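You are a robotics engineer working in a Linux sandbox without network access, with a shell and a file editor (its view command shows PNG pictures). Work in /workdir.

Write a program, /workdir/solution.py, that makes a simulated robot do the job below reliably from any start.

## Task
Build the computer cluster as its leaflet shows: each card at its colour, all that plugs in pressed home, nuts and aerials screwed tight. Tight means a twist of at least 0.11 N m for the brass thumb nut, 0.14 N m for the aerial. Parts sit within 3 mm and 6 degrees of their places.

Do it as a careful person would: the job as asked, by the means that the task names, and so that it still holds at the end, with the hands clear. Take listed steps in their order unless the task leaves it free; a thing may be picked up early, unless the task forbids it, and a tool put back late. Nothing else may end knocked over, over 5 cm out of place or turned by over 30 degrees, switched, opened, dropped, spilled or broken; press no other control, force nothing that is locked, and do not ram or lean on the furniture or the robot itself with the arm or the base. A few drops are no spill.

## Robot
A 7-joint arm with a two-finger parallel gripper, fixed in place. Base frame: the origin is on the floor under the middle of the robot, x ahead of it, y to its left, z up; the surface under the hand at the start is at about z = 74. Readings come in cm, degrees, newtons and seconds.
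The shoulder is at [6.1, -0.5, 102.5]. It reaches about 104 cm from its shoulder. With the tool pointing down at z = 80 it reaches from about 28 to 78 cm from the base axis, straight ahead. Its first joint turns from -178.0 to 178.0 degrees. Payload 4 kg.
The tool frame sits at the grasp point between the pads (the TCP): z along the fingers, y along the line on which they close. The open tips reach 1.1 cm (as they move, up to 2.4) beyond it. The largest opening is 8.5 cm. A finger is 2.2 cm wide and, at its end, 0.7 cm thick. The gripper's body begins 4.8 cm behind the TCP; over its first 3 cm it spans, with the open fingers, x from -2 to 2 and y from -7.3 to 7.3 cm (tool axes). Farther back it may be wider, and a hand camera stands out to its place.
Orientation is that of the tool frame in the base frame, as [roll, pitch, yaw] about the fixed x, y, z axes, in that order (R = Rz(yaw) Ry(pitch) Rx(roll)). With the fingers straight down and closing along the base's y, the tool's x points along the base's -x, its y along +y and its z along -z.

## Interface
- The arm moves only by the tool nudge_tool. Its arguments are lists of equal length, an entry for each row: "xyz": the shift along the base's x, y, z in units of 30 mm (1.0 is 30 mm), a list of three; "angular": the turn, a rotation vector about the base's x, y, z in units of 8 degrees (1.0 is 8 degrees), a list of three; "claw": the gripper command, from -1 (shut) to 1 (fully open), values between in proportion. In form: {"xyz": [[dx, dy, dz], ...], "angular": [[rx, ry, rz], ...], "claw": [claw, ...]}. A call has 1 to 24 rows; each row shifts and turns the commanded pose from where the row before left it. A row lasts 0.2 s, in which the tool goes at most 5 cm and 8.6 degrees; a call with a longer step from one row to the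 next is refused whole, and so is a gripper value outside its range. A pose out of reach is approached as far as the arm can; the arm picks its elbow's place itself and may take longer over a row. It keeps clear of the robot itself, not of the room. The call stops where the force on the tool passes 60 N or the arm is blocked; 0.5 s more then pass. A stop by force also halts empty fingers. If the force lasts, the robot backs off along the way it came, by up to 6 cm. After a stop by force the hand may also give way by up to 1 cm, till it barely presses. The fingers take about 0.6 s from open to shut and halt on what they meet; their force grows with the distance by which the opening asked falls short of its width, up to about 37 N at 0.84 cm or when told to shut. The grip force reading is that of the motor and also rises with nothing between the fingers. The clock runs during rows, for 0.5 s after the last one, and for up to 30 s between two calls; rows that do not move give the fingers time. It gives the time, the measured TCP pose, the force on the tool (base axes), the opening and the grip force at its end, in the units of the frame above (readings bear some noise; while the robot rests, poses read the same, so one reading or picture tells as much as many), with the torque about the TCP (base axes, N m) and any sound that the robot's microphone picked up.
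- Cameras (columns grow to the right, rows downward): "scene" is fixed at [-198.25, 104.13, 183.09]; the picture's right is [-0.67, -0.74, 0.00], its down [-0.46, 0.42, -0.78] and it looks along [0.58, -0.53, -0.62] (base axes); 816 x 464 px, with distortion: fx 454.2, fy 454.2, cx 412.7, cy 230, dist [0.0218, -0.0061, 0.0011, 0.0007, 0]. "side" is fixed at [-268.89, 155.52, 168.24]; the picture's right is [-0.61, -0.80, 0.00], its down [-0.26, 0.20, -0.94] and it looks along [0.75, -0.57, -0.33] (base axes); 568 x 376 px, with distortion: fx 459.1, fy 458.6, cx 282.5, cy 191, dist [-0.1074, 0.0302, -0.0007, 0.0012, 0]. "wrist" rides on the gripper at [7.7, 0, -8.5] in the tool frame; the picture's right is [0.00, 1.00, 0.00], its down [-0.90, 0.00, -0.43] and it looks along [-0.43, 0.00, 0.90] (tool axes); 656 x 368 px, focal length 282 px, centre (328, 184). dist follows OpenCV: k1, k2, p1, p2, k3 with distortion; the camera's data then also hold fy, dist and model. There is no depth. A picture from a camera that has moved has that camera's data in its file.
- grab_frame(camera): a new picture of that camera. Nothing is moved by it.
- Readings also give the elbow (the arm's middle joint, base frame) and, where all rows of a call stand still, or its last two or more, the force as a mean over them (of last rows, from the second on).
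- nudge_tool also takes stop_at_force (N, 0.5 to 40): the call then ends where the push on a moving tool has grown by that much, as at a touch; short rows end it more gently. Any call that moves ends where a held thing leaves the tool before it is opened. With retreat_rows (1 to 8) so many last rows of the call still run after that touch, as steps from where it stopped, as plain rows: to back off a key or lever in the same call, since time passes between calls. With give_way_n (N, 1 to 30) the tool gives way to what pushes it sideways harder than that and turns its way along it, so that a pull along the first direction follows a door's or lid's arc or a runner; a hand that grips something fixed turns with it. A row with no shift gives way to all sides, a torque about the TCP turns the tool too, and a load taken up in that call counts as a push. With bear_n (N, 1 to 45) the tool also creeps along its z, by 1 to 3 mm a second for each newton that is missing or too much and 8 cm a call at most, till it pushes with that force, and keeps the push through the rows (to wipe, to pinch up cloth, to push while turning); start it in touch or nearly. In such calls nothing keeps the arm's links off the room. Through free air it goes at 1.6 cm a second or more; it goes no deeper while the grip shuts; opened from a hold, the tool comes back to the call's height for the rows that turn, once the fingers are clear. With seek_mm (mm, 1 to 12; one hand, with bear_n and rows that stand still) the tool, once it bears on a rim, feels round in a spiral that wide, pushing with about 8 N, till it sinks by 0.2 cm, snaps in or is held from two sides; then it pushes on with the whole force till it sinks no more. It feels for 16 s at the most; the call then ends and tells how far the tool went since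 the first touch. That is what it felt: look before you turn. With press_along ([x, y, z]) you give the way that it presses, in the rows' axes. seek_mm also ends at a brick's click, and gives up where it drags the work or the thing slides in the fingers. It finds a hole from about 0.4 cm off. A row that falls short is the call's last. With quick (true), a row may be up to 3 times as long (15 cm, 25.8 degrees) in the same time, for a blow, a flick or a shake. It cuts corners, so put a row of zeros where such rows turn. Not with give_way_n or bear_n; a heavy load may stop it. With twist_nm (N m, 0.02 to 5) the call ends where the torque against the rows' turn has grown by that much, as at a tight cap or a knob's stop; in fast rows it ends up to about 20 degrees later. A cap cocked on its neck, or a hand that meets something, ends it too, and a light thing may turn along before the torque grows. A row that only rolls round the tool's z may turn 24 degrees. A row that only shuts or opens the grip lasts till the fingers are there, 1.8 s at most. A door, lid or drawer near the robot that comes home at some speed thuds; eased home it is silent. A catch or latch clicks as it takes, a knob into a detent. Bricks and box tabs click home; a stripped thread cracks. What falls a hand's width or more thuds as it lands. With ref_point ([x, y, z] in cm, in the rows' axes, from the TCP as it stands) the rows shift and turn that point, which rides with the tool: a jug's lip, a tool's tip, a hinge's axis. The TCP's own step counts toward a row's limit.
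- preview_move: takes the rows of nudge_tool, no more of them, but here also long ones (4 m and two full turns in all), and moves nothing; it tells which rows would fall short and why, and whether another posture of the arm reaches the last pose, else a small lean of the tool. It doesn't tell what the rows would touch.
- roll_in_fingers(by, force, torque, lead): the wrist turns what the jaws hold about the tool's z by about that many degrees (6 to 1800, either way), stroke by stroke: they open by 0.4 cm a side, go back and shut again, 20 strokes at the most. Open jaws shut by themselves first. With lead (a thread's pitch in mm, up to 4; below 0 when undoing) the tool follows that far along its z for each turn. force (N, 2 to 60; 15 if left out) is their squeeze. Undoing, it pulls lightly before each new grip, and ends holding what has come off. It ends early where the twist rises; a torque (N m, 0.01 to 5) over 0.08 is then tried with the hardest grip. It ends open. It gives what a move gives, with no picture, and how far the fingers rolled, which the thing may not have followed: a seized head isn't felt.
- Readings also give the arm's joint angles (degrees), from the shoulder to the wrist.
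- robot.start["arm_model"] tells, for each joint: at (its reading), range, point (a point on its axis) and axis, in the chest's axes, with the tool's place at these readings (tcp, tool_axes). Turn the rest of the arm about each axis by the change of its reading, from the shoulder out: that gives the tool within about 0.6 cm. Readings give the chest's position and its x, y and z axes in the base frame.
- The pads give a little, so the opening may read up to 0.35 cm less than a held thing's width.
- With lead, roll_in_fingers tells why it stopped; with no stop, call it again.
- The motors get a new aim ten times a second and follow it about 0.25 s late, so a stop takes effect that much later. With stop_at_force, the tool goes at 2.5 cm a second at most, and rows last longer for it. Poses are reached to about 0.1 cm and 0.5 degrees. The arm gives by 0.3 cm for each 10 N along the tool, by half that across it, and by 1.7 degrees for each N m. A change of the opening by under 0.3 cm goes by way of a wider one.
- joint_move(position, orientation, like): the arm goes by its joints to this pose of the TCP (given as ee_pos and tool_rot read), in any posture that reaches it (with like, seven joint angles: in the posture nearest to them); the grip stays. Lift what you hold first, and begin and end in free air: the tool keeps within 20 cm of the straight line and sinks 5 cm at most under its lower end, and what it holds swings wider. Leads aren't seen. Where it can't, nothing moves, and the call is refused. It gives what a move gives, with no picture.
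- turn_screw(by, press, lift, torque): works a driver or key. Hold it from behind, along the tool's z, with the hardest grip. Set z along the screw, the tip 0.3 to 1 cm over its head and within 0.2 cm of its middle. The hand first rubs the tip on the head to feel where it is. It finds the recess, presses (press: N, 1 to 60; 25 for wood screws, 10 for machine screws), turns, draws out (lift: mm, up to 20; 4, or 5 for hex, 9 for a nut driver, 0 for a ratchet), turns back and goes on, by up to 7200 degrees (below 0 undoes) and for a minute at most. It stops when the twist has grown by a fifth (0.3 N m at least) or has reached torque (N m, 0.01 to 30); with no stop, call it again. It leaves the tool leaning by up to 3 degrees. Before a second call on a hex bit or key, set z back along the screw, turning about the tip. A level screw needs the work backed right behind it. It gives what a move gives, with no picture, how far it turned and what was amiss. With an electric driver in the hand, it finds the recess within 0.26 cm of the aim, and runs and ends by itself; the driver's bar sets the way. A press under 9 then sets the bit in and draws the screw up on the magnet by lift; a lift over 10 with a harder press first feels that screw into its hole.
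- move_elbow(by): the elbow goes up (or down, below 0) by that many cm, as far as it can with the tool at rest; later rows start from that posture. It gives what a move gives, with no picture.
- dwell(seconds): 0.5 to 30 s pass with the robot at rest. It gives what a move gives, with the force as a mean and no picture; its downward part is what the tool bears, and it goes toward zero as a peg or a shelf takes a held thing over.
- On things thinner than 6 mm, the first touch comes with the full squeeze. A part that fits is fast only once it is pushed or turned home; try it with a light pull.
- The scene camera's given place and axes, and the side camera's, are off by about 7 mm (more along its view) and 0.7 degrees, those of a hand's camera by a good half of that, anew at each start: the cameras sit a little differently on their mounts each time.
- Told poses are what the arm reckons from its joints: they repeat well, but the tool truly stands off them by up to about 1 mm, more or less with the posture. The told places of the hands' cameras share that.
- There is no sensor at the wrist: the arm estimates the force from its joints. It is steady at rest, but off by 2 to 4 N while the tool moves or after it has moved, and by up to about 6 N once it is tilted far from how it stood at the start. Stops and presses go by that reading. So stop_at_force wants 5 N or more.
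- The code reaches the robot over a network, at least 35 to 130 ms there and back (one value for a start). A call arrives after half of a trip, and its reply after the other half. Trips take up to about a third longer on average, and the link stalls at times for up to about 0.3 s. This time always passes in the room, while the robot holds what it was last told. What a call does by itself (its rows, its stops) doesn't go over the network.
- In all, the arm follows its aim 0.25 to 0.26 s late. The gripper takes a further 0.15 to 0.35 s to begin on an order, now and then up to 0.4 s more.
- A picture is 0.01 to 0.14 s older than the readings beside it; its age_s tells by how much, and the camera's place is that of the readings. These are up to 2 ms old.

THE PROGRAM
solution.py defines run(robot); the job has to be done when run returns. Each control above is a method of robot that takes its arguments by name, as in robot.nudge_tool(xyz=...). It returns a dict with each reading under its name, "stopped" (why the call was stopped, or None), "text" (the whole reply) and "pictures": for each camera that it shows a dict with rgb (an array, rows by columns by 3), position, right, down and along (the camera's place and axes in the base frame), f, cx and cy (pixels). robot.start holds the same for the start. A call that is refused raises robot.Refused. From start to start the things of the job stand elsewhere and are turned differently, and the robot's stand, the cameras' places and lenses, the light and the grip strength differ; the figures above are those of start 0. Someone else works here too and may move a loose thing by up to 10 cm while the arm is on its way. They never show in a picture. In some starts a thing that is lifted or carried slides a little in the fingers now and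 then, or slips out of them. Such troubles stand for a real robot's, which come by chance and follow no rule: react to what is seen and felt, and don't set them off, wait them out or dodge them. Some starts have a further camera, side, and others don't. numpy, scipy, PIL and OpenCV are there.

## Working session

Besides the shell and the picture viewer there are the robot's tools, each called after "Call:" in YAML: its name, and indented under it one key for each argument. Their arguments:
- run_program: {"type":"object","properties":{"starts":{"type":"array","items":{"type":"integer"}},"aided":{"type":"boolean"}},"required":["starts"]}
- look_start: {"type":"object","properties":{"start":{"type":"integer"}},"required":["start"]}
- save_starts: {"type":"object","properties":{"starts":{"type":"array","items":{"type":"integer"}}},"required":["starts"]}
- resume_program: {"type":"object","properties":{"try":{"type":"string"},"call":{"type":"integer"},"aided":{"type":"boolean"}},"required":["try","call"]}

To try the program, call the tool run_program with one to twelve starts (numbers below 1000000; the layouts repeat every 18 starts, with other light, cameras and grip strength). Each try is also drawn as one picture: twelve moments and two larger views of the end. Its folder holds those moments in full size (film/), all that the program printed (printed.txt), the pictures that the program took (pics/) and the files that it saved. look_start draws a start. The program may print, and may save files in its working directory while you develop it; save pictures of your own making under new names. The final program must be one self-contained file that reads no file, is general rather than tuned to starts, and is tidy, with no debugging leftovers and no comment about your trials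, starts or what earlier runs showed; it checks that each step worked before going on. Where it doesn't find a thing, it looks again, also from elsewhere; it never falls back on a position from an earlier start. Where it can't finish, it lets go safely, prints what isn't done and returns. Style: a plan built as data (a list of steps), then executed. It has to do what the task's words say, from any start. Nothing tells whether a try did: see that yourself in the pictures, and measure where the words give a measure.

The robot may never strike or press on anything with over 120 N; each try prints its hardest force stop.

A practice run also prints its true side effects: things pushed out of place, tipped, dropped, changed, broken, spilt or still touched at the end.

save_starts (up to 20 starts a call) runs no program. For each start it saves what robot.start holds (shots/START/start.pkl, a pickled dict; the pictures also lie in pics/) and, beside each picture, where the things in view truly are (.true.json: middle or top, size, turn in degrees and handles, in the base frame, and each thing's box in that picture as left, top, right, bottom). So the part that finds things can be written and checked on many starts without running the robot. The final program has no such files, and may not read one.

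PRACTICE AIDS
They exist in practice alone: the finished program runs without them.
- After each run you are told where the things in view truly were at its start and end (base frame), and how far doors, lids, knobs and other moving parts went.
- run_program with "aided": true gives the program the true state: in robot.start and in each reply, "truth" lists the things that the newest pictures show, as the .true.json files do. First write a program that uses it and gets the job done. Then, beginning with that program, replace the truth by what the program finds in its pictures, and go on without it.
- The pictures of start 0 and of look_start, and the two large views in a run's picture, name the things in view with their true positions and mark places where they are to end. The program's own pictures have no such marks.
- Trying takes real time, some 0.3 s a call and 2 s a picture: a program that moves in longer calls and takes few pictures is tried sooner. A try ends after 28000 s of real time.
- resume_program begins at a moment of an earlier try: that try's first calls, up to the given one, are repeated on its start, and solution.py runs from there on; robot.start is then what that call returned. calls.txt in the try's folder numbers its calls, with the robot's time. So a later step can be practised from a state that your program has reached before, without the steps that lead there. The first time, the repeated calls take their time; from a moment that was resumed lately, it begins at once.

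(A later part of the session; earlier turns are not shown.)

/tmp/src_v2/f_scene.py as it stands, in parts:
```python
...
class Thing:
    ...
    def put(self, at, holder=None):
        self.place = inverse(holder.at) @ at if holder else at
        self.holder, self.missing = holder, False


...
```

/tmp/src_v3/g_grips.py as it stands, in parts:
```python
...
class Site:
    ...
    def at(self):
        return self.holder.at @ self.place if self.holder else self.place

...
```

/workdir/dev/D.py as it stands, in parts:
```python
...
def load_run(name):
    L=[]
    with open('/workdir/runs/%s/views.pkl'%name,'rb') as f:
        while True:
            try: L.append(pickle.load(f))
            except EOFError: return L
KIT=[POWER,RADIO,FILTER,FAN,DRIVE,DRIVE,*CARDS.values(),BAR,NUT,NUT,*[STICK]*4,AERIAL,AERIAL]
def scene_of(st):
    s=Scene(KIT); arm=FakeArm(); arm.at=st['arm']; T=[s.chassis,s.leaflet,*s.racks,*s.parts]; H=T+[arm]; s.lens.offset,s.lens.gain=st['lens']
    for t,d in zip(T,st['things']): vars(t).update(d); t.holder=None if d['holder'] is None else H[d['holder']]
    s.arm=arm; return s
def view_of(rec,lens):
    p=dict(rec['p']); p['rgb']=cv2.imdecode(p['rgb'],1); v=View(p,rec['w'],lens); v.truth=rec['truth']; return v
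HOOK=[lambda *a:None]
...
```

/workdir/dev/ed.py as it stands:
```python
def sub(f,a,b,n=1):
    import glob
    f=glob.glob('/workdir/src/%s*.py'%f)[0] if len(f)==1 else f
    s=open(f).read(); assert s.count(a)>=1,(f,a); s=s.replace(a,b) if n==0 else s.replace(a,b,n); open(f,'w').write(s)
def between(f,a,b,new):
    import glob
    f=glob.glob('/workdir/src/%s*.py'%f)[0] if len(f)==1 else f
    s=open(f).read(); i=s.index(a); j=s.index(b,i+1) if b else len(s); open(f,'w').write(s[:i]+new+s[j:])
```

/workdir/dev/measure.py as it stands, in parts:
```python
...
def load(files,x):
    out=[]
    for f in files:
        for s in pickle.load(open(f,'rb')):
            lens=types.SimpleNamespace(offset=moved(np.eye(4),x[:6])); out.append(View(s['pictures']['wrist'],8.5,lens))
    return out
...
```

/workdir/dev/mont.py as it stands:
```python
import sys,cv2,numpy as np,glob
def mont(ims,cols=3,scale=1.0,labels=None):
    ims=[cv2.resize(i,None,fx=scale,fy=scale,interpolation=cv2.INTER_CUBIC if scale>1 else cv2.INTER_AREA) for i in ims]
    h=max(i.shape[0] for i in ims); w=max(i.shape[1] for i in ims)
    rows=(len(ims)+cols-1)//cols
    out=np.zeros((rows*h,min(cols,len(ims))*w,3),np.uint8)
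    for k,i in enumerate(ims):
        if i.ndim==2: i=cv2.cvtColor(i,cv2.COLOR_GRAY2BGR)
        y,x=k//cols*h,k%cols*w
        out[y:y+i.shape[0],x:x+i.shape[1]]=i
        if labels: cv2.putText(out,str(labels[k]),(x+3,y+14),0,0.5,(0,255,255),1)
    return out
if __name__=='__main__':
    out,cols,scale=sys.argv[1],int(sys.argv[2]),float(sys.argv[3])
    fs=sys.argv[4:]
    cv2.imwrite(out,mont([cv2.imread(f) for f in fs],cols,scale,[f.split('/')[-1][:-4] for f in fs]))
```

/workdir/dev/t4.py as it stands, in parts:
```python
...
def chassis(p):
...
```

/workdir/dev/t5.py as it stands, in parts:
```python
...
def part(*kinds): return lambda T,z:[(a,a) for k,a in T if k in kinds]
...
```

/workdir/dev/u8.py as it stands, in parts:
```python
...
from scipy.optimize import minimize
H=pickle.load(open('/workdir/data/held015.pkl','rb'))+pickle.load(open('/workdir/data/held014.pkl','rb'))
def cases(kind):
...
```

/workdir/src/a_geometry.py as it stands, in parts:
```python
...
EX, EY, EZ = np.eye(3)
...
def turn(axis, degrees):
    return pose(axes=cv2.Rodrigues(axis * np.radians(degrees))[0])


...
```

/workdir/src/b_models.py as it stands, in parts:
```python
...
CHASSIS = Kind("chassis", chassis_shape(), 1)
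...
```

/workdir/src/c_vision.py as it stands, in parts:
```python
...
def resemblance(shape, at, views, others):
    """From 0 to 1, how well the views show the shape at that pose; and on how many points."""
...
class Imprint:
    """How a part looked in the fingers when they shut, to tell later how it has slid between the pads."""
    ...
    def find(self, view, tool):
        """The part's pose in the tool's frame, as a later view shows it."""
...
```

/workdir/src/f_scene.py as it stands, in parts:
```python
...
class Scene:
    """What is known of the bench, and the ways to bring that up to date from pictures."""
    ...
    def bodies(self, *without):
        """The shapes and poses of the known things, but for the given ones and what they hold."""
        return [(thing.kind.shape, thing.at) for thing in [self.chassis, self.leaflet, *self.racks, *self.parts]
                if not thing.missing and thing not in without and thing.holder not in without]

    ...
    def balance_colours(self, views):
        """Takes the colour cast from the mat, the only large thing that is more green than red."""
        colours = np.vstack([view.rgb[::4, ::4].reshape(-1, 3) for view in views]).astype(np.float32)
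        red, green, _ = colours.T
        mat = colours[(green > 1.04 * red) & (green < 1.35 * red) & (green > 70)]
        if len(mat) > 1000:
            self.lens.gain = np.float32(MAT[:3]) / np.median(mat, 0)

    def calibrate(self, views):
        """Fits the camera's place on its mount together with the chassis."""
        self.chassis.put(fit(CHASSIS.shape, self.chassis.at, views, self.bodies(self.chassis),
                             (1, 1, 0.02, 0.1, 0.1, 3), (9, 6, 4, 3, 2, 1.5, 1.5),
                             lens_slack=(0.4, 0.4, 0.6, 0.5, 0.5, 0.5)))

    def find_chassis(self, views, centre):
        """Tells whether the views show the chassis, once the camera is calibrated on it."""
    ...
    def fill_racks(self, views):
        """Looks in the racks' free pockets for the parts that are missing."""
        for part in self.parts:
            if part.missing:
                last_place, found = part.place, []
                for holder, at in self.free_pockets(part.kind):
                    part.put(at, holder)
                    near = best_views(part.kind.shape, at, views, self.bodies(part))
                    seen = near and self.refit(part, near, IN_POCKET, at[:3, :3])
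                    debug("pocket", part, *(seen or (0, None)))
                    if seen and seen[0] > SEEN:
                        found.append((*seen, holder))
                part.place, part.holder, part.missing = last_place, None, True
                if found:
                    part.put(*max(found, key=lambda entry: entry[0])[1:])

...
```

```bash
cd /workdir && cat src/h_scout.py src/i_builder.py
```

```text
# ---------------------------------------------------------------- getting about and looking

CRUISE = TABLE + 11.5       # the least height at which the hand and its load travel
SURVEY = (                  # (azimuth, radius) of a spot, and the camera's (roll, distance, lean)
    [((azimuth, 62), (150, 43, 18)) for azimuth in (10, 40, 70)]
    + [((azimuth, 68), (80, 34, -10)) for azimuth in (65, 38, 10)]
    + [((azimuth, 42), (0, 38, 0)) for azimuth in (15, 48, 80)])
CALIBRATION = [(-145, 28, -10), (-90, 28, 25), (0, 28, -15), (90, 28, -20), (145, 28, 15)]


def viewpoint(target, bearing, distance, lean):
    """The tool pose from which the camera sees the target clear of the fingers."""
    sight = turn(EY, -15) @ pose(-EZ * distance)
    return hand_pose(target, bearing) @ turn(EY, -lean) @ pose(sight[:3, 3] - NOMINAL_MOUNT[:3, 3])


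class Scout:
    """Takes the hand safely over the bench, and finds things with its camera."""

    def __init__(self, arm, scene):
        self.arm, self.scene = arm, scene

    def moving_bodies(self, tool):
        """The hand with its load; an empty one also as it is when it has opened."""
        loads = [(part.kind.shape, tool @ part.place) for part in self.scene.held_by(self.arm)]
        return [(hand_shape(round(self.arm.opening, 1)), tool)] + (loads or [(hand_shape(WIDEST), tool)])

    def above(self, tool, level):
        lowest = min(apply(at, shape.corners)[..., 2].min() for shape, at in self.moving_bodies(tool))
        return raised(tool, max(0, level - lowest))

    def is_free(self, tool, margin=1.5):
        others = self.scene.bodies(self.arm)
        return all(clearance(shape, at, others, margin) >= margin for shape, at in self.moving_bodies(tool))

    def travel(self, target):
        """Goes over the target by the lowest free way, opening an empty hand as it goes."""
        arm = self.arm
        for level in CRUISE + np.arange(0, 20, 1.5):
            ends = [arm.eased(self.above(tool, level)) for tool in (arm.at, target)]
            path = [arm.eased(tool) for tool in arm.line(*ends, 3.5)]
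            if all(map(self.is_free, path)):
                break
        rise = arm.line(arm.at, self.above(arm.at, level), 2.5)
        if apart(arm.at, rise[-1])[0] > 0.3:
            arm.glide(*map(arm.eased, rise[1:]))
        arm.lift_elbow()
        if not self.scene.held_by(arm):
            arm.aperture = WIDEST
        arm.glide(*path[1:])
        distance, angle = apart(arm.at, path[-1])
        if distance > 1.5 or angle > 6:
            debug("unwind", distance, angle, arm.reply["joint angles"])
            arm.glide(self.above(arm.at, level + 10))
            arm.unwind(arm.eased(self.above(target, level + 10)))
            arm.glide(path[-1])
        if arm.opening < arm.aperture - 0.3:
            arm.nudge()

    def look(self, tool=None):
        if tool is not None:
            self.travel(tool)
        picture = self.arm.robot.grab_frame(camera="wrist")["pictures"]["wrist"]
        return View(picture, self.arm.opening, self.scene.lens)

    def look_at(self, target, roll, distance, lean):
        return self.look(viewpoint(target, bearing_of(target - self.arm.shoulder) + roll, distance, lean))

    def survey(self, shift=0):
        """Views of the whole table, from places that are turned by the shift (degrees)."""
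        base = pose([*self.arm.shoulder[:2], TABLE])
        return [self.look_at(apply(base @ turn(EZ, azimuth + shift), EX * radius), *camera)
                for (azimuth, radius), camera in SURVEY]

    def look_round(self, thing, distance, count):
        """Views of a thing's place from several sides that leave it in sight."""
        arm, others = self.arm, self.scene.bodies(thing, self.arm)
        target = thing.middle
        options, middle = [], self.scene.chassis.middle
        bounds = max(42, norm((target - middle)[:2]) + 5)
        for bearing, lean, more in itertools.product(range(0, 360, 20), (-15, 0, 15, 30), (0, 5)):
            tool = viewpoint(target, bearing, distance + more, lean)
            outliers = apply(tool, [(0, 0, 0), NOMINAL_MOUNT[:3, 3], -EZ * arm.hand_length]) - middle
            if (arm.reaches(tool) and norm(outliers[:, :2], axis=1).max() < bounds
                    and self.above(tool, CRUISE)[2, 3] < tool[2, 3] + 1 and self.is_free(tool, 2)):
                sight = np.linspace(target, (tool @ NOMINAL_MOUNT)[:3, 3], 40)
                room = min(shape.distance(apply(inverse(at), sight[4:]), 2) for shape, at in [(GROUND, pose()), *others])
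                options.append((tool, unit(sight[-1] - target), room - more / 15))
        views, sights = [], []
        for _ in range(min(count, len(options))):
            roll = arm.attitude(arm.at)[0]
            merits = [merit - abs(arm.attitude(tool)[0] - roll) / 150 - abs(sight[2] - 0.88)
                      + 4 * min([0.65] + [norm(sight - taken) for taken in sights])
                      for tool, sight, merit in options]
            tool, sight, _ = options.pop(int(np.argmax(merits)))
            sights.append(sight)
            with contextlib.suppress(Setback):
                views.append(self.look(tool))
        return views

    def take_stock(self):
        """Finds the chassis, calibrates the camera on it, finds all else, and gives the slots' colours."""
        scene = self.scene
        views = self.survey()
        scene.balance_colours(views)
        for shift in (12, 24, None):
            if scene.find_chassis(views, self.arm.shoulder):
                break
            if shift is None:
                raise Setback("the chassis was not found")
            views += self.survey(shift)
        close = [self.look_at(apply(scene.chassis.at, 2 * EZ), *camera) for camera in CALIBRATION]
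        scene.calibrate(views + close)
        views += close
        debug("lens", step_between(pose(), scene.lens.offset))
        for thing in [scene.leaflet, *scene.racks]:
            self.spot(thing, views, 36 if thing is scene.leaflet else 48)
        self.spot_parts(views)
        return scene.read_labels(views)

    def take_stock_again(self):
        """Finds the chassis and the loose parts anew, as any of them may have been moved."""
        scene = self.scene
        self.locate(scene.chassis)
        views = self.survey()
        for part in scene.parts:
            if part.holder is None or part.holder in scene.racks:
                part.place, part.holder, part.missing, part.quality = part.at, None, True, 0
        self.spot_parts(views)

    def spot_parts(self, views):
        scene, centre = self.scene, self.scene.chassis.middle[:2]
        scene.fill_racks(views)
        for part in scene.parts:
            if part.missing:
                self.spot(part, views, 52)
        scene.clear_spots = TableMap(views, scene.bodies(), centre - 45, centre + 45).clear_spots()

    def spot(self, thing, views, span):
        """Notes a thing where the views show it best within a span of the chassis."""
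        for score, at in self.scene.sightings(thing, views, self.scene.chassis.middle, span)[:1]:
            if score > 0.7 * SEEN:
                thing.put(at)
            debug("spot", thing, score, at)

    def inspect(self, thing):
        """Looks closely at and round a thing's supposed place, and tells whether it is there."""
        scene, size = self.scene, thing.kind.shape.radius
        views = self.look_round(thing, 20 + 0.5 * size, 2)
        if not views:
            return False
        if thing.holder:
            return scene.follow(thing, views)
        supposed = [thing.at] + [at for _, at in scene.sightings(thing, views, thing.middle, size + 10)[:1]]
        found = [(0, thing.at)]
        for at, (slack, trust) in itertools.product(supposed, ((ON_TABLE, 1), (ANYHOW, 0.87))):
            thing.put(at)
            seen = scene.refit(thing, views, slack)
            gap = seen and clearance(thing.kind.shape, seen[1], scene.bodies(thing))
            if seen and gap > -0.35 and (slack is ON_TABLE or gap < 0.4):
                found.append((trust * seen[0], seen[1]))
        score, at = max(found, key=lambda entry: entry[0])
        debug("inspect", thing, score, at, np.array([entry[0] for entry in found[1:]]))
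        thing.put(at)
        thing.quality = score
        return score > SEEN

    def locate(self, thing):
        """Makes sure of a thing's pose: where it was, else near there, else anywhere on the table."""
        scene = self.scene
        if not thing.missing and self.inspect(thing):
            return
        last = thing.at
        for shift in ([None] if last is not None else []) + [0, 14]:
            thing.place, thing.holder, thing.missing, thing.quality = last, None, True, 0
            if shift is None:
                views, centre, span = self.look_round(thing, 32, 3), thing.middle, 25
            else:
                views, centre, span = self.survey(shift), scene.chassis.middle, 60
            scene.fill_racks(views)
            if not thing.missing and self.inspect(thing):
                return
            thing.missing, tried = True, []
            for score, at in scene.sightings(thing, views, centre, span):
                if score > 0.6 * SEEN and len(tried) < 3 and all(norm(at[:2, 3] - spot) > 5 for spot in tried):
                    tried.append(at[:2, 3])
                    thing.put(at)
                    if self.inspect(thing):
                        return
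        thing.place, thing.holder, thing.missing = last, None, True
        raise Setback(f"the {thing.kind.name} was not found")

# ---------------------------------------------------------------- the plan

PITCH = 0.08    # of the threads


@dataclass
class Step:
    """One part to put in: its seat on the chassis, how deep it enters, and how it is made fast."""
    kind: Kind
    seat: tuple
    entry: float
    plug_force: float = 0.0     # N, for a part that plugs in
    twist: float = 0.0          # N m, for a part that is screwed on
    turns: int = 0              # of its thread

    @property
    def top(self):
        """The middle of the seated part's top."""
        return self.seat + EZ * self.kind.shape.high[2]


def make_plan(slots):
    """The leaflet's steps in their order, given the slot for each colour of card."""
    return [
        Step(POWER, (-5.2, -6.9, 1.15), entry=0.75, plug_force=30),
        Step(RADIO, (5.2, -6.9, 1.15), entry=0.75, plug_force=30),
        Step(FILTER, (-13.4, 0, BOARD_TOP), entry=1.55),
        Step(FAN, (-10.2, 0, BOARD_TOP), entry=1.55),
        *(Step(DRIVE, (x, 0, BOARD_TOP), entry=2.15, plug_force=20) for x in (13.4, 10.4)),
        *(Step(CARDS[colour], (x, 0, 1.2), entry=4.25, plug_force=30) for colour, x in slots.items()),
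        Step(BAR, (0, -1.4, 9.6), entry=1.4),
        *(Step(NUT, (*post, 10.4), entry=0.6, twist=0.17, turns=6) for post in POSTS),
        *(Step(STICK, (x, 1.4, 8.8), entry=0.75, plug_force=22) for x in SLOTS),
        *(Step(AERIAL, (*jack, 3.0), entry=0.8, twist=0.2, turns=3) for jack in JACKS),
    ]


# ---------------------------------------------------------------- carrying it out

ATTEMPTS = 8


class Builder:
    """Carries out the steps of a plan."""

    def __init__(self, robot, plan):
        self.arm = Arm(robot)
        self.scene = Scene(step.kind for step in plan)
        self.scout = Scout(self.arm, self.scene)
        self.held_width = 0.0

    @property
    def holds(self):
        return abs(self.arm.opening - self.held_width) < 0.4

    def planner(self, part):
        return GripPlanner(self.arm, part.kind, self.scene.bodies(part))

    def seat(self, step):
        """Where the part is let go: in its seat, or on the start of its thread."""
        place = raised(pose(step.seat), step.turns * PITCH)
        return Site(place, self.scene.chassis, step.entry, easy_lean=20, roll=80 if step.twist else 0)

    def upright_over(self, point, bearings, opening, *without):
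        """A free, upright pose with the finger tips at a point of the chassis, or None."""
        arm, others = self.arm, self.scene.bodies(*without)
        tools = [self.scene.chassis.at @ hand_pose(point + EZ * finger_tip(opening), bearing) for bearing in bearings]
        free = [tool for tool in tools if arm.reaches(raised(tool, 2))
                and clearance(hand_shape(opening), tool, others) > 0.3]
        return min(free, key=lambda tool: abs(arm.attitude(tool)[0] - arm.attitude(arm.at)[0]), default=None)

    def bring_within_reach(self, plan):
        """Slides the chassis a little by its rails, if an upright hand does not reach all its seats."""
        arm, chassis = self.arm, self.scene.chassis
        tools = [hand_pose(step.top + EZ * (0 if step.twist else 4.5), 0) for step in plan]
        others = self.scene.bodies(chassis)
        room = clearance(CHASSIS.shape, chassis.at, others, 3)
        shifts, turns = np.arange(-3, 3.1, 0.5), np.radians(np.arange(-12, 13, 2))
        moves = [(x, y, 0, 0, 0, yaw) for x in shifts for y in shifts for yaw in turns if np.hypot(x, y) < 3.1]
        places = (moved(chassis.at, move) for move in sorted(moves, key=lambda move: norm([*move[:2], 20 * move[5]])))
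        goal = next((at for at in places if all(arm.spans(at @ tool) for tool in tools)
                     and clearance(CHASSIS.shape, at, others, 3) >= room), chassis.at)
        debug("reach", step_between(chassis.at, goal))
        tool = self.upright_over(np.array([SLOTS[1], 0, RAIL_TOP - 0.5]), (0, 180), WIDEST)
        if tool is None or np.allclose(goal, chassis.at):
            return
        self.scout.travel(raised(tool, 2))
        arm.creep(raised(tool, 2), tool)
        arm.set_opening(0)
        try:
            arm.glide(goal @ inverse(chassis.at) @ arm.at, stride=0.3, stop_at_force=30)
        finally:
            self.let_go(WIDEST)
            chassis.put(goal)
        self.scout.locate(chassis)

    def pick(self, part, stance):
        """Grips a part as the stance says, after a last look at it, and lifts it clear."""
        arm, scene = self.arm, self.scene
        view = self.scout.look(withdrawn(stance.tool, 5))
        for other in scene.held_by(part.holder) if part.holder in scene.racks else ():
            if other is not part and norm(other.middle - part.middle) < 5:
                scene.follow(other, [view])
        if not scene.follow(part, [view]) or apart(part.at @ stance.grip.tool, stance.tool)[0] > 1:
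            self.scout.locate(part)
            raise Setback("it was not where it had been seen")
        tool = part.at @ stance.grip.tool
        arm.set_opening(stance.opening)
        arm.creep(withdrawn(tool, 4), tool)
        place = inverse(arm.at) @ part.at
        arm.set_opening(0)
        debug("gripped", part, stance.grip.width, arm.opening)
        if not -0.4 < arm.opening - stance.grip.width < 0.3:
            self.let_go(stance.opening)
            self.scout.locate(part)
            raise Setback("the fingers did not close on it as they should")
        between = centred(place, stance.grip.tool)
        upright = pose(part.at[:3, 3] - apply(arm.at, between[:3, 3])) @ arm.at if part.holder else arm.at
        part.place, part.holder, self.held_width = between, arm, arm.opening
        part.imprint = Imprint(self.scout.look(), part.kind.shape, between, arm.at, scene.bodies(part))
        debug("imprinted", part)
        arm.glide(upright, raised(upright, 3), stride=0.8)

    def let_go(self, opening):
        self.arm.set_opening(opening)
        for part in self.scene.held_by(self.arm):
            part.put(part.at)
            part.quality = 0
        self.arm.glide(withdrawn(self.arm.at, 4), stride=1.5)

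    def stopovers(self, part):
        """The sites at which a part can be put down on its way: upright ones, and ones where it lies."""
        spot = self.scene.clear_spot(part, self.arm.shoulder)
        upright, *lying = [[Site(spot @ turn(EZ, yaw) @ rest) for yaw in range(0, 360, 45)]
                           for rest in part.kind.rests]
        pockets = [Site(inverse(holder.at) @ at, holder, 1.3) for holder, at in self.scene.free_pockets(part.kind)]
        return (upright if part.kind.stands else []) + pockets, sum(lying, [])

    def fetch(self, part, goal):
        """Picks a part up, and gives the site to take it to: the goal, or one at which to grip it anew."""
        if part.missing or not (part.holder or part.quality):
            self.scout.locate(part)
        planner, start = self.planner(part), Site(part.at)

        def destinations():
            yield goal
            upright, lying = self.stopovers(part)
            yield from upright
            yield from (site for site in lying if planner.best(start, site)
                        and any(planner.best(site, onward) for onward in [goal, *upright]))

        for site in destinations():
            if chosen := planner.best(start, site):
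                debug("plan", part, chosen, site is goal)
                part.put(chosen[1].at, part.holder)
                self.pick(part, chosen[1])
                return site
        part.quality = 0
        raise Setback("no grip was found for it")

    def stance_for(self, part, site):
        return self.planner(part).stance(Grip(inverse(part.place), self.held_width), site)

    def put_in(self, part, site, plug_force=0, search=3):
        """Brings the held part over a site, feels it in and lets go."""
        arm, scene = self.arm, self.scene
        stance = self.stance_for(part, site)
        if not stance:
            raise Setback("it cannot be put there as it is held")
        twin = inverse(site.at) @ stance.at
        self.scout.travel(raised(stance.tool, site.entry + 2.5))
        for rise in (1.8, 0.7):
            view = self.scout.look()
            if not self.holds:
                raise Setback("it has left the fingers")
            scene.follow_in_fingers(part, view)
            if site.holder and (not scene.follow(site.holder, [view]) or apart(site.at @ twin, stance.at)[0] > 1):
                self.scout.locate(site.holder)
                raise Setback(f"the {site.holder.kind.name} was not where it had been seen")
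            arm.creep(raised(site.at @ twin @ inverse(part.place), site.entry + rise))
        debug("before", part, site.at)
        self.feel_in(part, site, plug_force, search)
        self.let_go(stance.opening)
        part.put(site.at @ twin, site.holder)

    def feel_in(self, part, site, plug_force, search):
        """Lowers the held part till it bears, feels round for the opening if need be, and presses a plug in."""
        arm = self.arm

        def entered():
            offset = (part.at - site.at)[:3, 3]
            debug("seek", part, offset, arm.reply)
            return offset[2] < 0.55 * site.entry and norm(offset[:2]) < 0.45

        arm.touch(raised(arm.at, (site.at - part.at)[2, 3] - 0.25))
        if not site.holder:
            return
        if not entered():
            arm.nudge(bear_n=plug_force or TOUCH, seek_mm=search, press_along=[0, 0, -1])
        if entered() and plug_force and not arm.latched:
            arm.nudge(np.zeros((8, 6)), bear_n=plug_force, press_along=[0, 0, -1])
        if not entered() and not (plug_force and arm.latched):
            arm.glide(raised(arm.at, 1.5), stride=1)
            raise Setback("it did not go in")

    def confirm(self, part):
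        """Checks by sight that a part is in its place on the chassis."""
        scene, view = self.scene, self.scout.look(self.arm.at)
        if not scene.follow(scene.chassis, [view]):
            self.scout.locate(scene.chassis)
        if not scene.shows(part, [view]) and not scene.shows(part, self.scout.look_round(part, 20, 2)):
            part.put(part.at)
            raise Setback("it is not in its place")

    def press_down(self, part, step):
        """Presses on a part with the shut fingers, and checks by its snap or its height that it is home."""
        arm = self.arm
        tool = self.upright_over(step.top, range(0, 360, 45), 0, part)
        if tool is None:
            raise Setback("there is no room to press on it")
        self.scout.travel(raised(tool, 3))
        arm.set_opening(0)
        arm.glide(raised(tool, 2.5))
        arm.touch(raised(tool, -0.8))
        if step.plug_force:
            arm.nudge(np.zeros((10, 6)), bear_n=step.plug_force)
        excess = arm.at[2, 3] - tool[2, 3]
        debug("pressed", part, excess, arm.reply.get("heard"), arm.reply["contact_force"])
        arm.glide(raised(arm.at, 3), stride=1.5)
        if not (arm.latched if step.plug_force else abs(excess) < 0.3):
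            part.put(raised(part.at, excess))
            raise Setback("it is not home")

    def tighten(self, part, step):
        """Screws on a part that stands on its thread, till the twist is reached."""
        arm = self.arm
        chosen = self.planner(part).best(Site(part.at, entry=-1, easy_lean=0.1, roll=80))
        if not chosen or lean_of(chosen[1].tool) > 2:
            raise Setback("the upright hand does not get to it")
        stance = chosen[1]
        self.scout.travel(withdrawn(stance.tool, 4))
        arm.set_opening(stance.opening)
        arm.creep(withdrawn(stance.tool, 1.5), stance.tool)
        turns, tight = 0, False
        while not tight and turns < step.turns + 4 and arm.opening > stance.grip.width - 0.4:
            arm.creep(raised(stance.tool, -PITCH * min(turns, step.turns)))
            reply = arm.call("roll_in_fingers", by=480, torque=step.twist, lead=10 * PITCH)
            debug("roll", part, step_between(stance.tool, arm.at)[:3], reply)
            turns += max(reply["fingers rolled"], 60) / 360
            tight = "torque asked" in str(reply["stopped"])
        self.let_go(stance.opening)
        if not tight:
            raise Setback("it did not come tight")
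        part.place = pose(step.seat)

    def attempt(self, part, step, failures):
        seat = self.seat(step)
        for _ in range(4):
            if part.holder is self.scene.chassis:
                break
            if part.holder is self.arm and not self.stance_for(part, seat):
                self.put_aside()
            site = seat if part.holder is self.arm else self.fetch(part, seat)
            self.put_in(part, site, step.plug_force * (site is seat), min(3 + 2 * failures, 7))
        else:
            raise Setback("it could not be turned upright")
        self.confirm(part)
        if step.twist:
            self.tighten(part, step)
        elif not self.arm.latched:
            self.press_down(part, step)

    def put_aside(self):
        """Puts down what the fingers hold, on a clear spot or in its rack."""
        for part in self.scene.held_by(self.arm):
            for site in sum(self.stopovers(part), []):
                with contextlib.suppress(Setback):
                    if part.holder is self.arm:
                        self.put_in(part, site)
                self.check_hold()

    def check_hold(self):
        """Notes a part that has left the fingers as missing below the hand."""
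        for part in self.scene.held_by(self.arm):
            self.arm.nudge()
            if not self.holds:
                part.put(pose([*part.middle[:2], TABLE]))
                part.missing = True

    def carry_out(self, step):
        """Does a step, trying again and in other ways where it does not work."""
        scene = self.scene
        part = min((part for part in scene.parts if part.kind is step.kind and part.holder is not scene.chassis),
                   key=lambda part: part.missing)
        self.arm.latched = False
        for failures in range(ATTEMPTS):
            try:
                if failures in (3, 6):
                    self.put_aside()
                    self.scout.take_stock_again()
                return self.attempt(part, step, failures)
            except Setback as setback:
                print(f"{part.kind.name}: {setback}")
                debug("SETBACK", part, setback)
                self.check_hold()
        raise Setback(f"the {part.kind.name} could not be put in")

    def stand_clear(self):
        with contextlib.suppress(Setback):
            self.put_aside()
        with contextlib.suppress(Setback):
            self.scout.travel(self.scout.above(self.arm.at, TABLE + 25))


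def run(robot):
    plan = make_plan(dict(zip(CARDS, SLOTS)))
    builder = Builder(robot, plan)
    try:
        plan = make_plan(builder.scout.take_stock())
        debug("step", 0, builder)
        with contextlib.suppress(Setback):
            builder.bring_within_reach(plan)
        while plan:
            debug("step", 19 - len(plan), builder)
            builder.carry_out(plan[0])
            plan.pop(0)
        print("The cluster is built.")
    except Setback as setback:
        print(f"Stopped, as {setback}. Not done:", ", ".join(step.kind.name for step in plan))
    builder.stand_clear()
```

```bash
cd /workdir && cat dev/hooks.py build.py dev/D.py dev/held_data.py
```

```text
# development hooks: logging, saving views and states
import pickle,time,os,resource
np.set_printoptions(suppress=True,linewidth=200,precision=2)
DEV=dict(truth=[],calls=0,pics=0,t=0,log=open('log.txt','w'),t0=time.time())
TN={'chassis':'cluster chassis','fan':'cluster fan','drive':'storage drive','thumb nut':'brass thumb nut',**{c+' card':c+' computer card' for c in CARDS}}
class Proxy:
    def __init__(s,r): s._r=r; s.start=r.start; s.Refused=r.Refused
    def __getattr__(s,n):
        f=getattr(s._r,n)
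        def g(**kw):
            d=f(**kw); DEV['calls']+=1
            if 'truth' in d: DEV['truth']=d['truth']
            if n=='grab_frame':
                p=dict(d['pictures']['wrist']); p['rgb']=cv2.imencode('.png',p['rgb'])[1]
                with open('views.pkl','ab') as o: pickle.dump(dict(p=p,w=DEV.get('w',8.5),truth=d.get('truth'),call=DEV['calls'],state=state(DEV['b']) if 'b' in DEV else None),o)
                DEV['pics']+=1
            elif 'time_s' in d:
                DEV['t']=d['time_s']; DEV['w']=d['grip_width']
                if (d.get('heard') or d['stopped']) and 'bear_n' not in kw and n!='roll_in_fingers' and (d.get('heard') or kw.get('stop_at_force')!=TOUCH): log('  !',n,d.get('heard'),(d['stopped'] or '')[:60],d['ee_pos'],d['contact_force'],d['grip_width'])
            return d
        return g
PLAN=make_plan(dict(zip(CARDS, SLOTS)))
def things(b): s=b.scene; return [s.chassis,s.leaflet,*s.racks,*s.parts]
def state(b,full=False):
    T=things(b); H=T+[b.arm]
    return dict(clear=b.scene.clear_spots if full else None,lens=(b.scene.lens.offset,b.scene.lens.gain),arm=b.arm.at,aperture=b.arm.aperture,things=[{**{k:v for k,v in vars(t).items() if k not in('kind','holder','imprint')},'holder':None if t.holder is None else H.index(t.holder)} for t in T])
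def restore(b,st):
    T=things(b); H=T+[b.arm]; b.scene.lens.offset,b.scene.lens.gain=st['lens']; b.arm.aperture=st['aperture']; b.scene.clear_spots=st.get('clear')
    for t,d in zip(T,st['things']): vars(t).update(d); t.holder=None if d['holder'] is None else H[d['holder']]
def log(*a): print('%4d p%d c%d'%(DEV['t'],DEV['pics']-1,DEV['calls']),*[('%.2f'%x if isinstance(x,float) else x) for x in a],file=DEV['log'],flush=True)
def terr(th,at):
    k=th.kind; m=apply(at,(0,0,5.6) if k is CHASSIS else k.shape.middle); L=[t for t in DEV['truth'] if t['name']==TN.get(k.name,k.name)]
    if not L: return ''
    t=min(L,key=lambda t:norm(m-t['centre'])); return 'ERR %s yaw%.0f tilt%.0f/%d'%(m-t['centre'],(bearing_of(at[:3,0])-t['yaw']+90)%180-90,np.degrees(np.arccos(min(1,at[2,2]))),t['tilt'])
def debug(tag,*a):
    if tag=='step':
        if a[0]>=LAST: raise Setback('enough')
        DEV['b']=a[1]; pickle.dump(state(a[1],True),open('state%d.pkl'%a[0],'wb')); log('=== STEP',a[0],PLAN[a[0]].kind.name if a[0]<len(PLAN) else '','real %d cpu %d mem %d'%(time.time()-DEV['t0'],time.process_time(),resource.getrusage(0).ru_maxrss/1024))
    elif tag in('follow','pocket','spot','inspect','held','confirm'):
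        th,score,at=a[:3]
        if at is None: return log(tag,th.kind.name,'hidden')
        d=step_between(th.at if th.place is not None else at,at); R=th.holder.at[:3,:3] if th.holder else np.eye(3)
        log(tag,th.kind.name,float(score),*(['at',apply(at,th.kind.shape.middle),at[2,:3]] if tag in('spot','inspect') else []),'d',d[:3]@R,np.round(np.degrees(d[3:]@R),1),terr(th,at),*a[3:])
    elif tag=='plan':
        c=a[1]; log(tag,a[0].kind.name,c and 'cost %.2f w%.1f grip %s '%(c[0],c[1].grip.width,apply(c[1].grip.tool,EZ*finger_tip(c[1].grip.width)))+' | '.join('lean%.0f roll%.0f open%.1f c%.2f'%(lean_of(s.tool),DEV['b'].arm.attitude(s.tool)[0],s.opening,s.cost) for s in c[1:]),*a[2:])
    elif tag=='imprinted':
        log(tag,a[0].kind.name)
        if FAKE and id(a[0]) not in DEV:
            DEV[id(a[0])]=1; arm=DEV['b'].arm; rng=DEV.setdefault('rng',np.random.default_rng(int(arm.at[0,3]*100))); w=arm.opening; at0=arm.at
            z,ang=rng.uniform(.2,.3 if a[0].kind in(BAR,NUT) else .6),rng.uniform(-6,6); P=pose(EZ*rng.uniform(0,2)); S=P@pose(EZ*z)@turn(EY,ang)@inverse(P)
            arm.set_opening(w+.6); arm.creep(at0@inverse(S)); arm.set_opening(0); S=inverse(arm.at)@at0
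            log('FAKE',a[0].kind.name,z,ang,step_between(a[0].place,S@a[0].place)[:3]); pickle.dump(S,open('fake%d.pkl'%(DEV['pics']-1),'wb'))
            arm.glide(raised(arm.at,3),stride=.8); g=arm.glide
            def once(*a,**k): del arm.glide
            arm.glide=once
    elif tag=='before': log(tag,a[0].kind.name,step_between(a[1],a[0].at)[:3],terr(a[0],a[0].at))
    elif tag in('seek','roll'):
        r=a[2]
        if DEV.get('last') is r: return
        DEV['last']=r; log(tag,a[0].kind.name,a[1],(r['stopped'] or '')[:60].replace('stopped in row 1: ',''),r.get('heard'),r.get('the tool went since the first touch',r.get('fingers rolled')),'F',r['contact_force'],'w',r['grip_width'],'j7',r['joint angles'][6],terr(a[0],a[0].at))
    else: log(tag,*[x.kind.name if isinstance(x,Thing) else x for x in a])
_run=run
def run(robot):
    try:
        if not RESUME: return _run(Proxy(robot))
        b=Builder(Proxy(robot),PLAN); restore(b,pickle.load(open('/workdir/runs/%s/state%d.pkl'%RESUME[:2],'rb')))
        for n in range(RESUME[1],RESUME[2]):
            debug('step',n,b)
            if n==0: b.bring_within_reach(PLAN)
            try: b.carry_out(PLAN[n])
            except Setback as e: print('FAILED',n,e); break
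        else: debug('step',RESUME[2],b)
        b.stand_clear()
    finally: log('end real %d'%(time.time()-DEV['t0']))

if os.environ.get('SKIP') or SKIP:
    ATTEMPTS=SKIP; _co=Builder.carry_out
    def co(self,step):
        try: _co(self,step)
        except Setback as e: print('SKIPPED',e); log('SKIPPED',e); self.put_aside()
    Builder.carry_out=co
import os,sys,glob,re
src='\n'.join(open(f).read() for f in sorted(glob.glob('/workdir/src/*.py')))
if sys.argv[1:2]==['final']:
    src=''.join(l for l in src.splitlines(True) if not l.lstrip().startswith('debug('))
else:
    a=sys.argv[1:]; src+=''.join('\n%s=%s'%(k,os.environ.get(k,v)) for k,v in (('LAST',99),('SKIP',0),('DROP',0),('FAKE',0)))+'\nRESUME=%r\n'%((a[0],int(a[1]),int(a[2])) if a else None,)+open('/workdir/dev/hooks.py').read()
    if a: print([l for l in open('/workdir/runs/%s/log.txt'%a[0]) if '=== STEP %s '%a[1] in l])
compile(src,'solution.py','exec'); open('/workdir/solution.py','w').write(src); print(len(src.splitlines()),'lines')
import pickle,sys,types,time,glob,os
os.environ.setdefault('OMP_NUM_THREADS','1'); os.environ.setdefault('OPENBLAS_NUM_THREADS','1')
for f in sorted(glob.glob('/workdir/src/*.py')): exec(compile(open(f).read(),f,'exec'))
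from mont import mont
U=np.array([1,-1,0])/2**.5; V=np.array([1,1,0])/2**.5
np.set_printoptions(suppress=True,linewidth=200,precision=3)
def uvz(u,v,z): return U*u+V*v+EZ*z
STARTS=[0,1,2,3,4,5,6,8,9,10,12,13,14,15]
NAMES={'cluster chassis':CHASSIS,'dust filter':FILTER,'cluster fan':FAN,'locking bar':BAR,'boot stick':STICK,'storage drive':DRIVE,'power module':POWER,'radio module':RADIO,'brass thumb nut':NUT,'aerial':AERIAL,**{c+' computer card':k for c,k in CARDS.items()}}
def true_pose(t):
    k=NAMES[t['name']]; R=turn(EZ,t['yaw'])
    if 'card' in t['name']: R=R@turn(EY,2.7)
    if t['tilt']>80: R=R@turn(EX,90)
    return pose(t['centre'])@R@pose(-k.shape.middle if k is not CHASSIS else (0,0,-5.6))
def dataset(n,cal=True):
    S=pickle.load(open('/workdir/data/s%d.pkl'%n,'rb')); lens=Lens(); c=np.vstack([s['pictures']['wrist']['rgb'][::4,::4].reshape(-1,3) for s in S[:6]]).astype(np.float32); c=c[(c[:,1]>1.04*c[:,0])&(c[:,1]<1.35*c[:,0])&(c[:,1]>70)]; lens.gain=np.float32(MAT[:3])/np.median(c,0)
    if cal: lens.offset=pickle.load(open('/workdir/data/cal.pkl','rb'))[n][0]
    Vs=[]; T=[]
    for s in S:
        v=View(s['pictures']['wrist'],s['read']['grip_width'],lens); v.tag=s['tag']; v.truth=s['truth']; Vs.append(v)
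        if v.tag in('survey','cal'):
            for t in s['truth']:
                if t['name'] in NAMES and not any(t['name']==q['name'] and norm(np.subtract(t['centre'],q['centre']))<1 for q in T): T.append(t)
    return Vs,[(NAMES[t['name']],true_pose(t)) for t in T]
def draw(v,bodies,others=[],scale=3,pad=12,reach=2,size=None):
    outs=[(Outline(v,s,a,bodies[:i]+bodies[i+1:]+others,3),a) for i,(s,a) in enumerate(bodies)]
    px=[v.project(apply(at,o.points)) for o,at in outs]; allp=np.vstack(px)
    if not len(allp): return np.zeros((10,10,3),np.uint8)
    lo=np.maximum(allp.min(0)-pad,0).astype(int); hi=(allp.max(0)+pad).astype(int); crop=v.rgb[lo[1]:hi[1],lo[0]:hi[0],::-1]
    if size: scale=min(size[0]/crop.shape[1],size[1]/crop.shape[0])
    im=cv2.resize(crop,None,fx=scale,fy=scale,interpolation=cv2.INTER_CUBIC); im=(255*(im/255.)**0.75).astype(np.uint8)
    for (o,at),p in zip(outs,px):
        off,w=o.match(at,reach)
        for q,a,b in zip(p,off,w): cv2.circle(im,tuple(np.round(((q-lo+.5)*scale-.5)*16).astype(int).tolist()),14,(0,255,0) if b>0 and abs(a)<.7 else (255,0,255),-1,cv2.LINE_AA,4)
    return np.ascontiguousarray(im[::-1,::-1])
def show(ims,cols,labels=None,name='a'): cv2.imwrite('/workdir/v/%s.png'%name,mont(ims,cols,1,labels))

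def full_truth(n,T):
    cal=pickle.load(open('/workdir/data/cal.pkl','rb')); tr=[a for k,a in T if k is CHASSIS][0]; T=[(k,pose(cal[n][1][:3,3]-tr[:3,3])@a) for k,a in T]
    f=[a for k,a in T if k is FILTER][0]; f=pose(np.r_[f[:2,3],74])@turn(EZ,-45)
    return T+[(RACKS[k],f@pose((x-29.3,y-8.58,0))) for k,(x,y) in enumerate(((-26.53,6.53),(26.5,8.58),(-26.53,-13),(31,-1.98),(26.5,-13.03)))]
def err(k,a,T):
    L=[(norm(apply(a,k.shape.middle)-apply(b,k.shape.middle)),min(apart(a@t,b)[1] for t in k.twins(2))) for q,b in T if q is k]
    return min(L) if L else (-1,-1)

class FakeArm:
    at=None
def load_run(name):
    L=[]
    with open('/workdir/runs/%s/views.pkl'%name,'rb') as f:
        while True:
            try: L.append(pickle.load(f))
            except EOFError: return L
KIT=[POWER,RADIO,FILTER,FAN,DRIVE,DRIVE,*CARDS.values(),BAR,NUT,NUT,*[STICK]*4,AERIAL,AERIAL]
def scene_of(st):
    s=Scene(KIT); arm=FakeArm(); arm.at=st['arm']; T=[s.chassis,s.leaflet,*s.racks,*s.parts]; H=T+[arm]; s.lens.offset,s.lens.gain=st['lens']
    for t,d in zip(T,st['things']): vars(t).update(d); t.holder=None if d['holder'] is None else H[d['holder']]
    s.arm=arm; return s
def view_of(rec,lens):
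    p=dict(rec['p']); p['rgb']=cv2.imdecode(p['rgb'],1); v=View(p,rec['w'],lens); v.truth=rec['truth']; return v
HOOK=[lambda *a:None]
def debug(*a): HOOK[0](*a)
class FakeRobot:
    class Refused(Exception): pass
    def __init__(s,n): s.start=pickle.load(open('/workdir/shots/%d/start.pkl'%(n%18),'rb'))
PLAN=make_plan(dict(zip(CARDS, SLOTS)))
def builder_of(st,n=0):
    b=Builder(FakeRobot(n),PLAN); s=b.scene; b.arm.at=st['arm']; T=[s.chassis,s.leaflet,*s.racks,*s.parts]; H=T+[b.arm]; s.lens.offset,s.lens.gain=st['lens']; s.clear_spots=st.get('clear')
    for t,d in zip(T,st['things']): vars(t).update(d); t.holder=None if d['holder'] is None else H[d['holder']]
    return b
def state_of(run,n): return pickle.load(open('/workdir/runs/%s/state%d.pkl'%(run.replace('_','_start'),n),'rb'))
from D import *
out=[]
for d in sorted(glob.glob('/workdir/runs/%s_start*'%sys.argv[1])):
    r=os.path.basename(d); L=load_run(r); first=None
    for p,rec in enumerate(L):
        if not rec['state']: continue
        s=scene_of(rec['state']); h=s.held_by(s.arm)
        if not h: first=None; continue
        part=h[0]; k=s.parts.index(part)
        if first is None or first[0]!=k: first=(k,part.place.copy(),p)
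        part.place=first[1]
        T=[t for t in rec['truth'] or [] if NAMES.get(t['name']) is part.kind and norm(part.middle-t['centre'])<3]
        out.append(dict(run=r,p=p,rec=rec,k=k,place=first[1],first=first[2],t=T[0] if T else None))
pickle.dump(out,open('/workdir/data/held%s.pkl'%sys.argv[1],'wb')); print(len(out))
```

```bash
cd /workdir/dev && python - <<'E'
from ed import *
sub('f','IN_POCKET, at[:3, :3])','IN_POCKET, at)')
E
cat > u7.py <<'E'
from D import *
H=pickle.load(open('/workdir/data/held015.pkl','rb')); imp=None; out=[]
last=[None]
HOOK[0]=lambda tag,*a: last.__setitem__(0,a) if tag=='imprint' else None
t0=time.time(); n=0; z=0
for e in H:
    s=scene_of(e['rec']['state']); part=s.parts[e['k']]; v=view_of(e['rec'],s.lens)
    if e['p']==e['first']:
        imp=Imprint(v,part.kind.shape,e['place'],s.arm.at,s.bodies(part)); continue
    imp.find(v,s.arm.at); a=last[0]; n+=1
    if abs(a[0][0])>0.09 or abs(a[0][1])>1 or a[1]<0.5: print(e['run'][9:],e['p'],part.kind.name,len(imp.points),a[0],'%.2f %.2f %.2f'%a[1:])
print(n,(time.time()-t0)/n)
E
python u7.py | tail -50
```

```text
Traceback (most recent call last):
  File "/workdir/dev/u7.py", line 9, in <module>
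    imp=Imprint(v,part.kind.shape,e['place'],s.arm.at,s.bodies(part)); continue
  File "/workdir/src/c_vision.py", line 281, in __init__
    casts = [tracer.cast(pixels + (aside, down)) for aside in (0, -3, 3)]
             ~~~~~~~~~~~^^^^^^^^^^^^^^^^^^^^^^^^
  File "/workdir/src/c_vision.py", line 121, in cast
    near = np.flatnonzero(((self.low < pixels.max(0, initial=-np.inf))
                                       ~~~~~~~~~~^^^^^^^^^^^^^^^^^^^^
OverflowError: cannot convert float infinity to integer
```

```bash
cd /workdir/dev && cat > u10.py <<'E'
from D import *
for r in sorted(glob.glob('/workdir/runs/015_start*')):
    L=load_run(os.path.basename(r))[:9]; s=Scene(KIT); V=[view_of(x,s.lens) for x in L]; s.balance_colours(V)
    ok=s.find_chassis(V,np.array([6.1,-.5,102.5])); sc=resemblance(CHASSIS.shape,s.chassis.at,V,[])[0]
    s.chassis.put(s.chassis.at@turn(EZ,180)); s.calibrate(V)
    print(r[-7:],ok,'%.2f flipped %.2f'%(sc,resemblance(CHASSIS.shape,s.chassis.at,V,[])[0]))
E
python u10.py; df -h /workdir | tail -1
```

```text
start18 True 0.68 flipped 0.44
start21 True 0.70 flipped 0.43
start23 True 0.63 flipped 0.36
start24 True 0.61 flipped 0.33
start25 True 0.66 flipped 0.37
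start28 True 0.76 flipped 0.43
start29 True 0.72 flipped 0.41
start31 True 0.80 flipped 0.52
/dev/vda        252G  3.5G   78G   5% /
```

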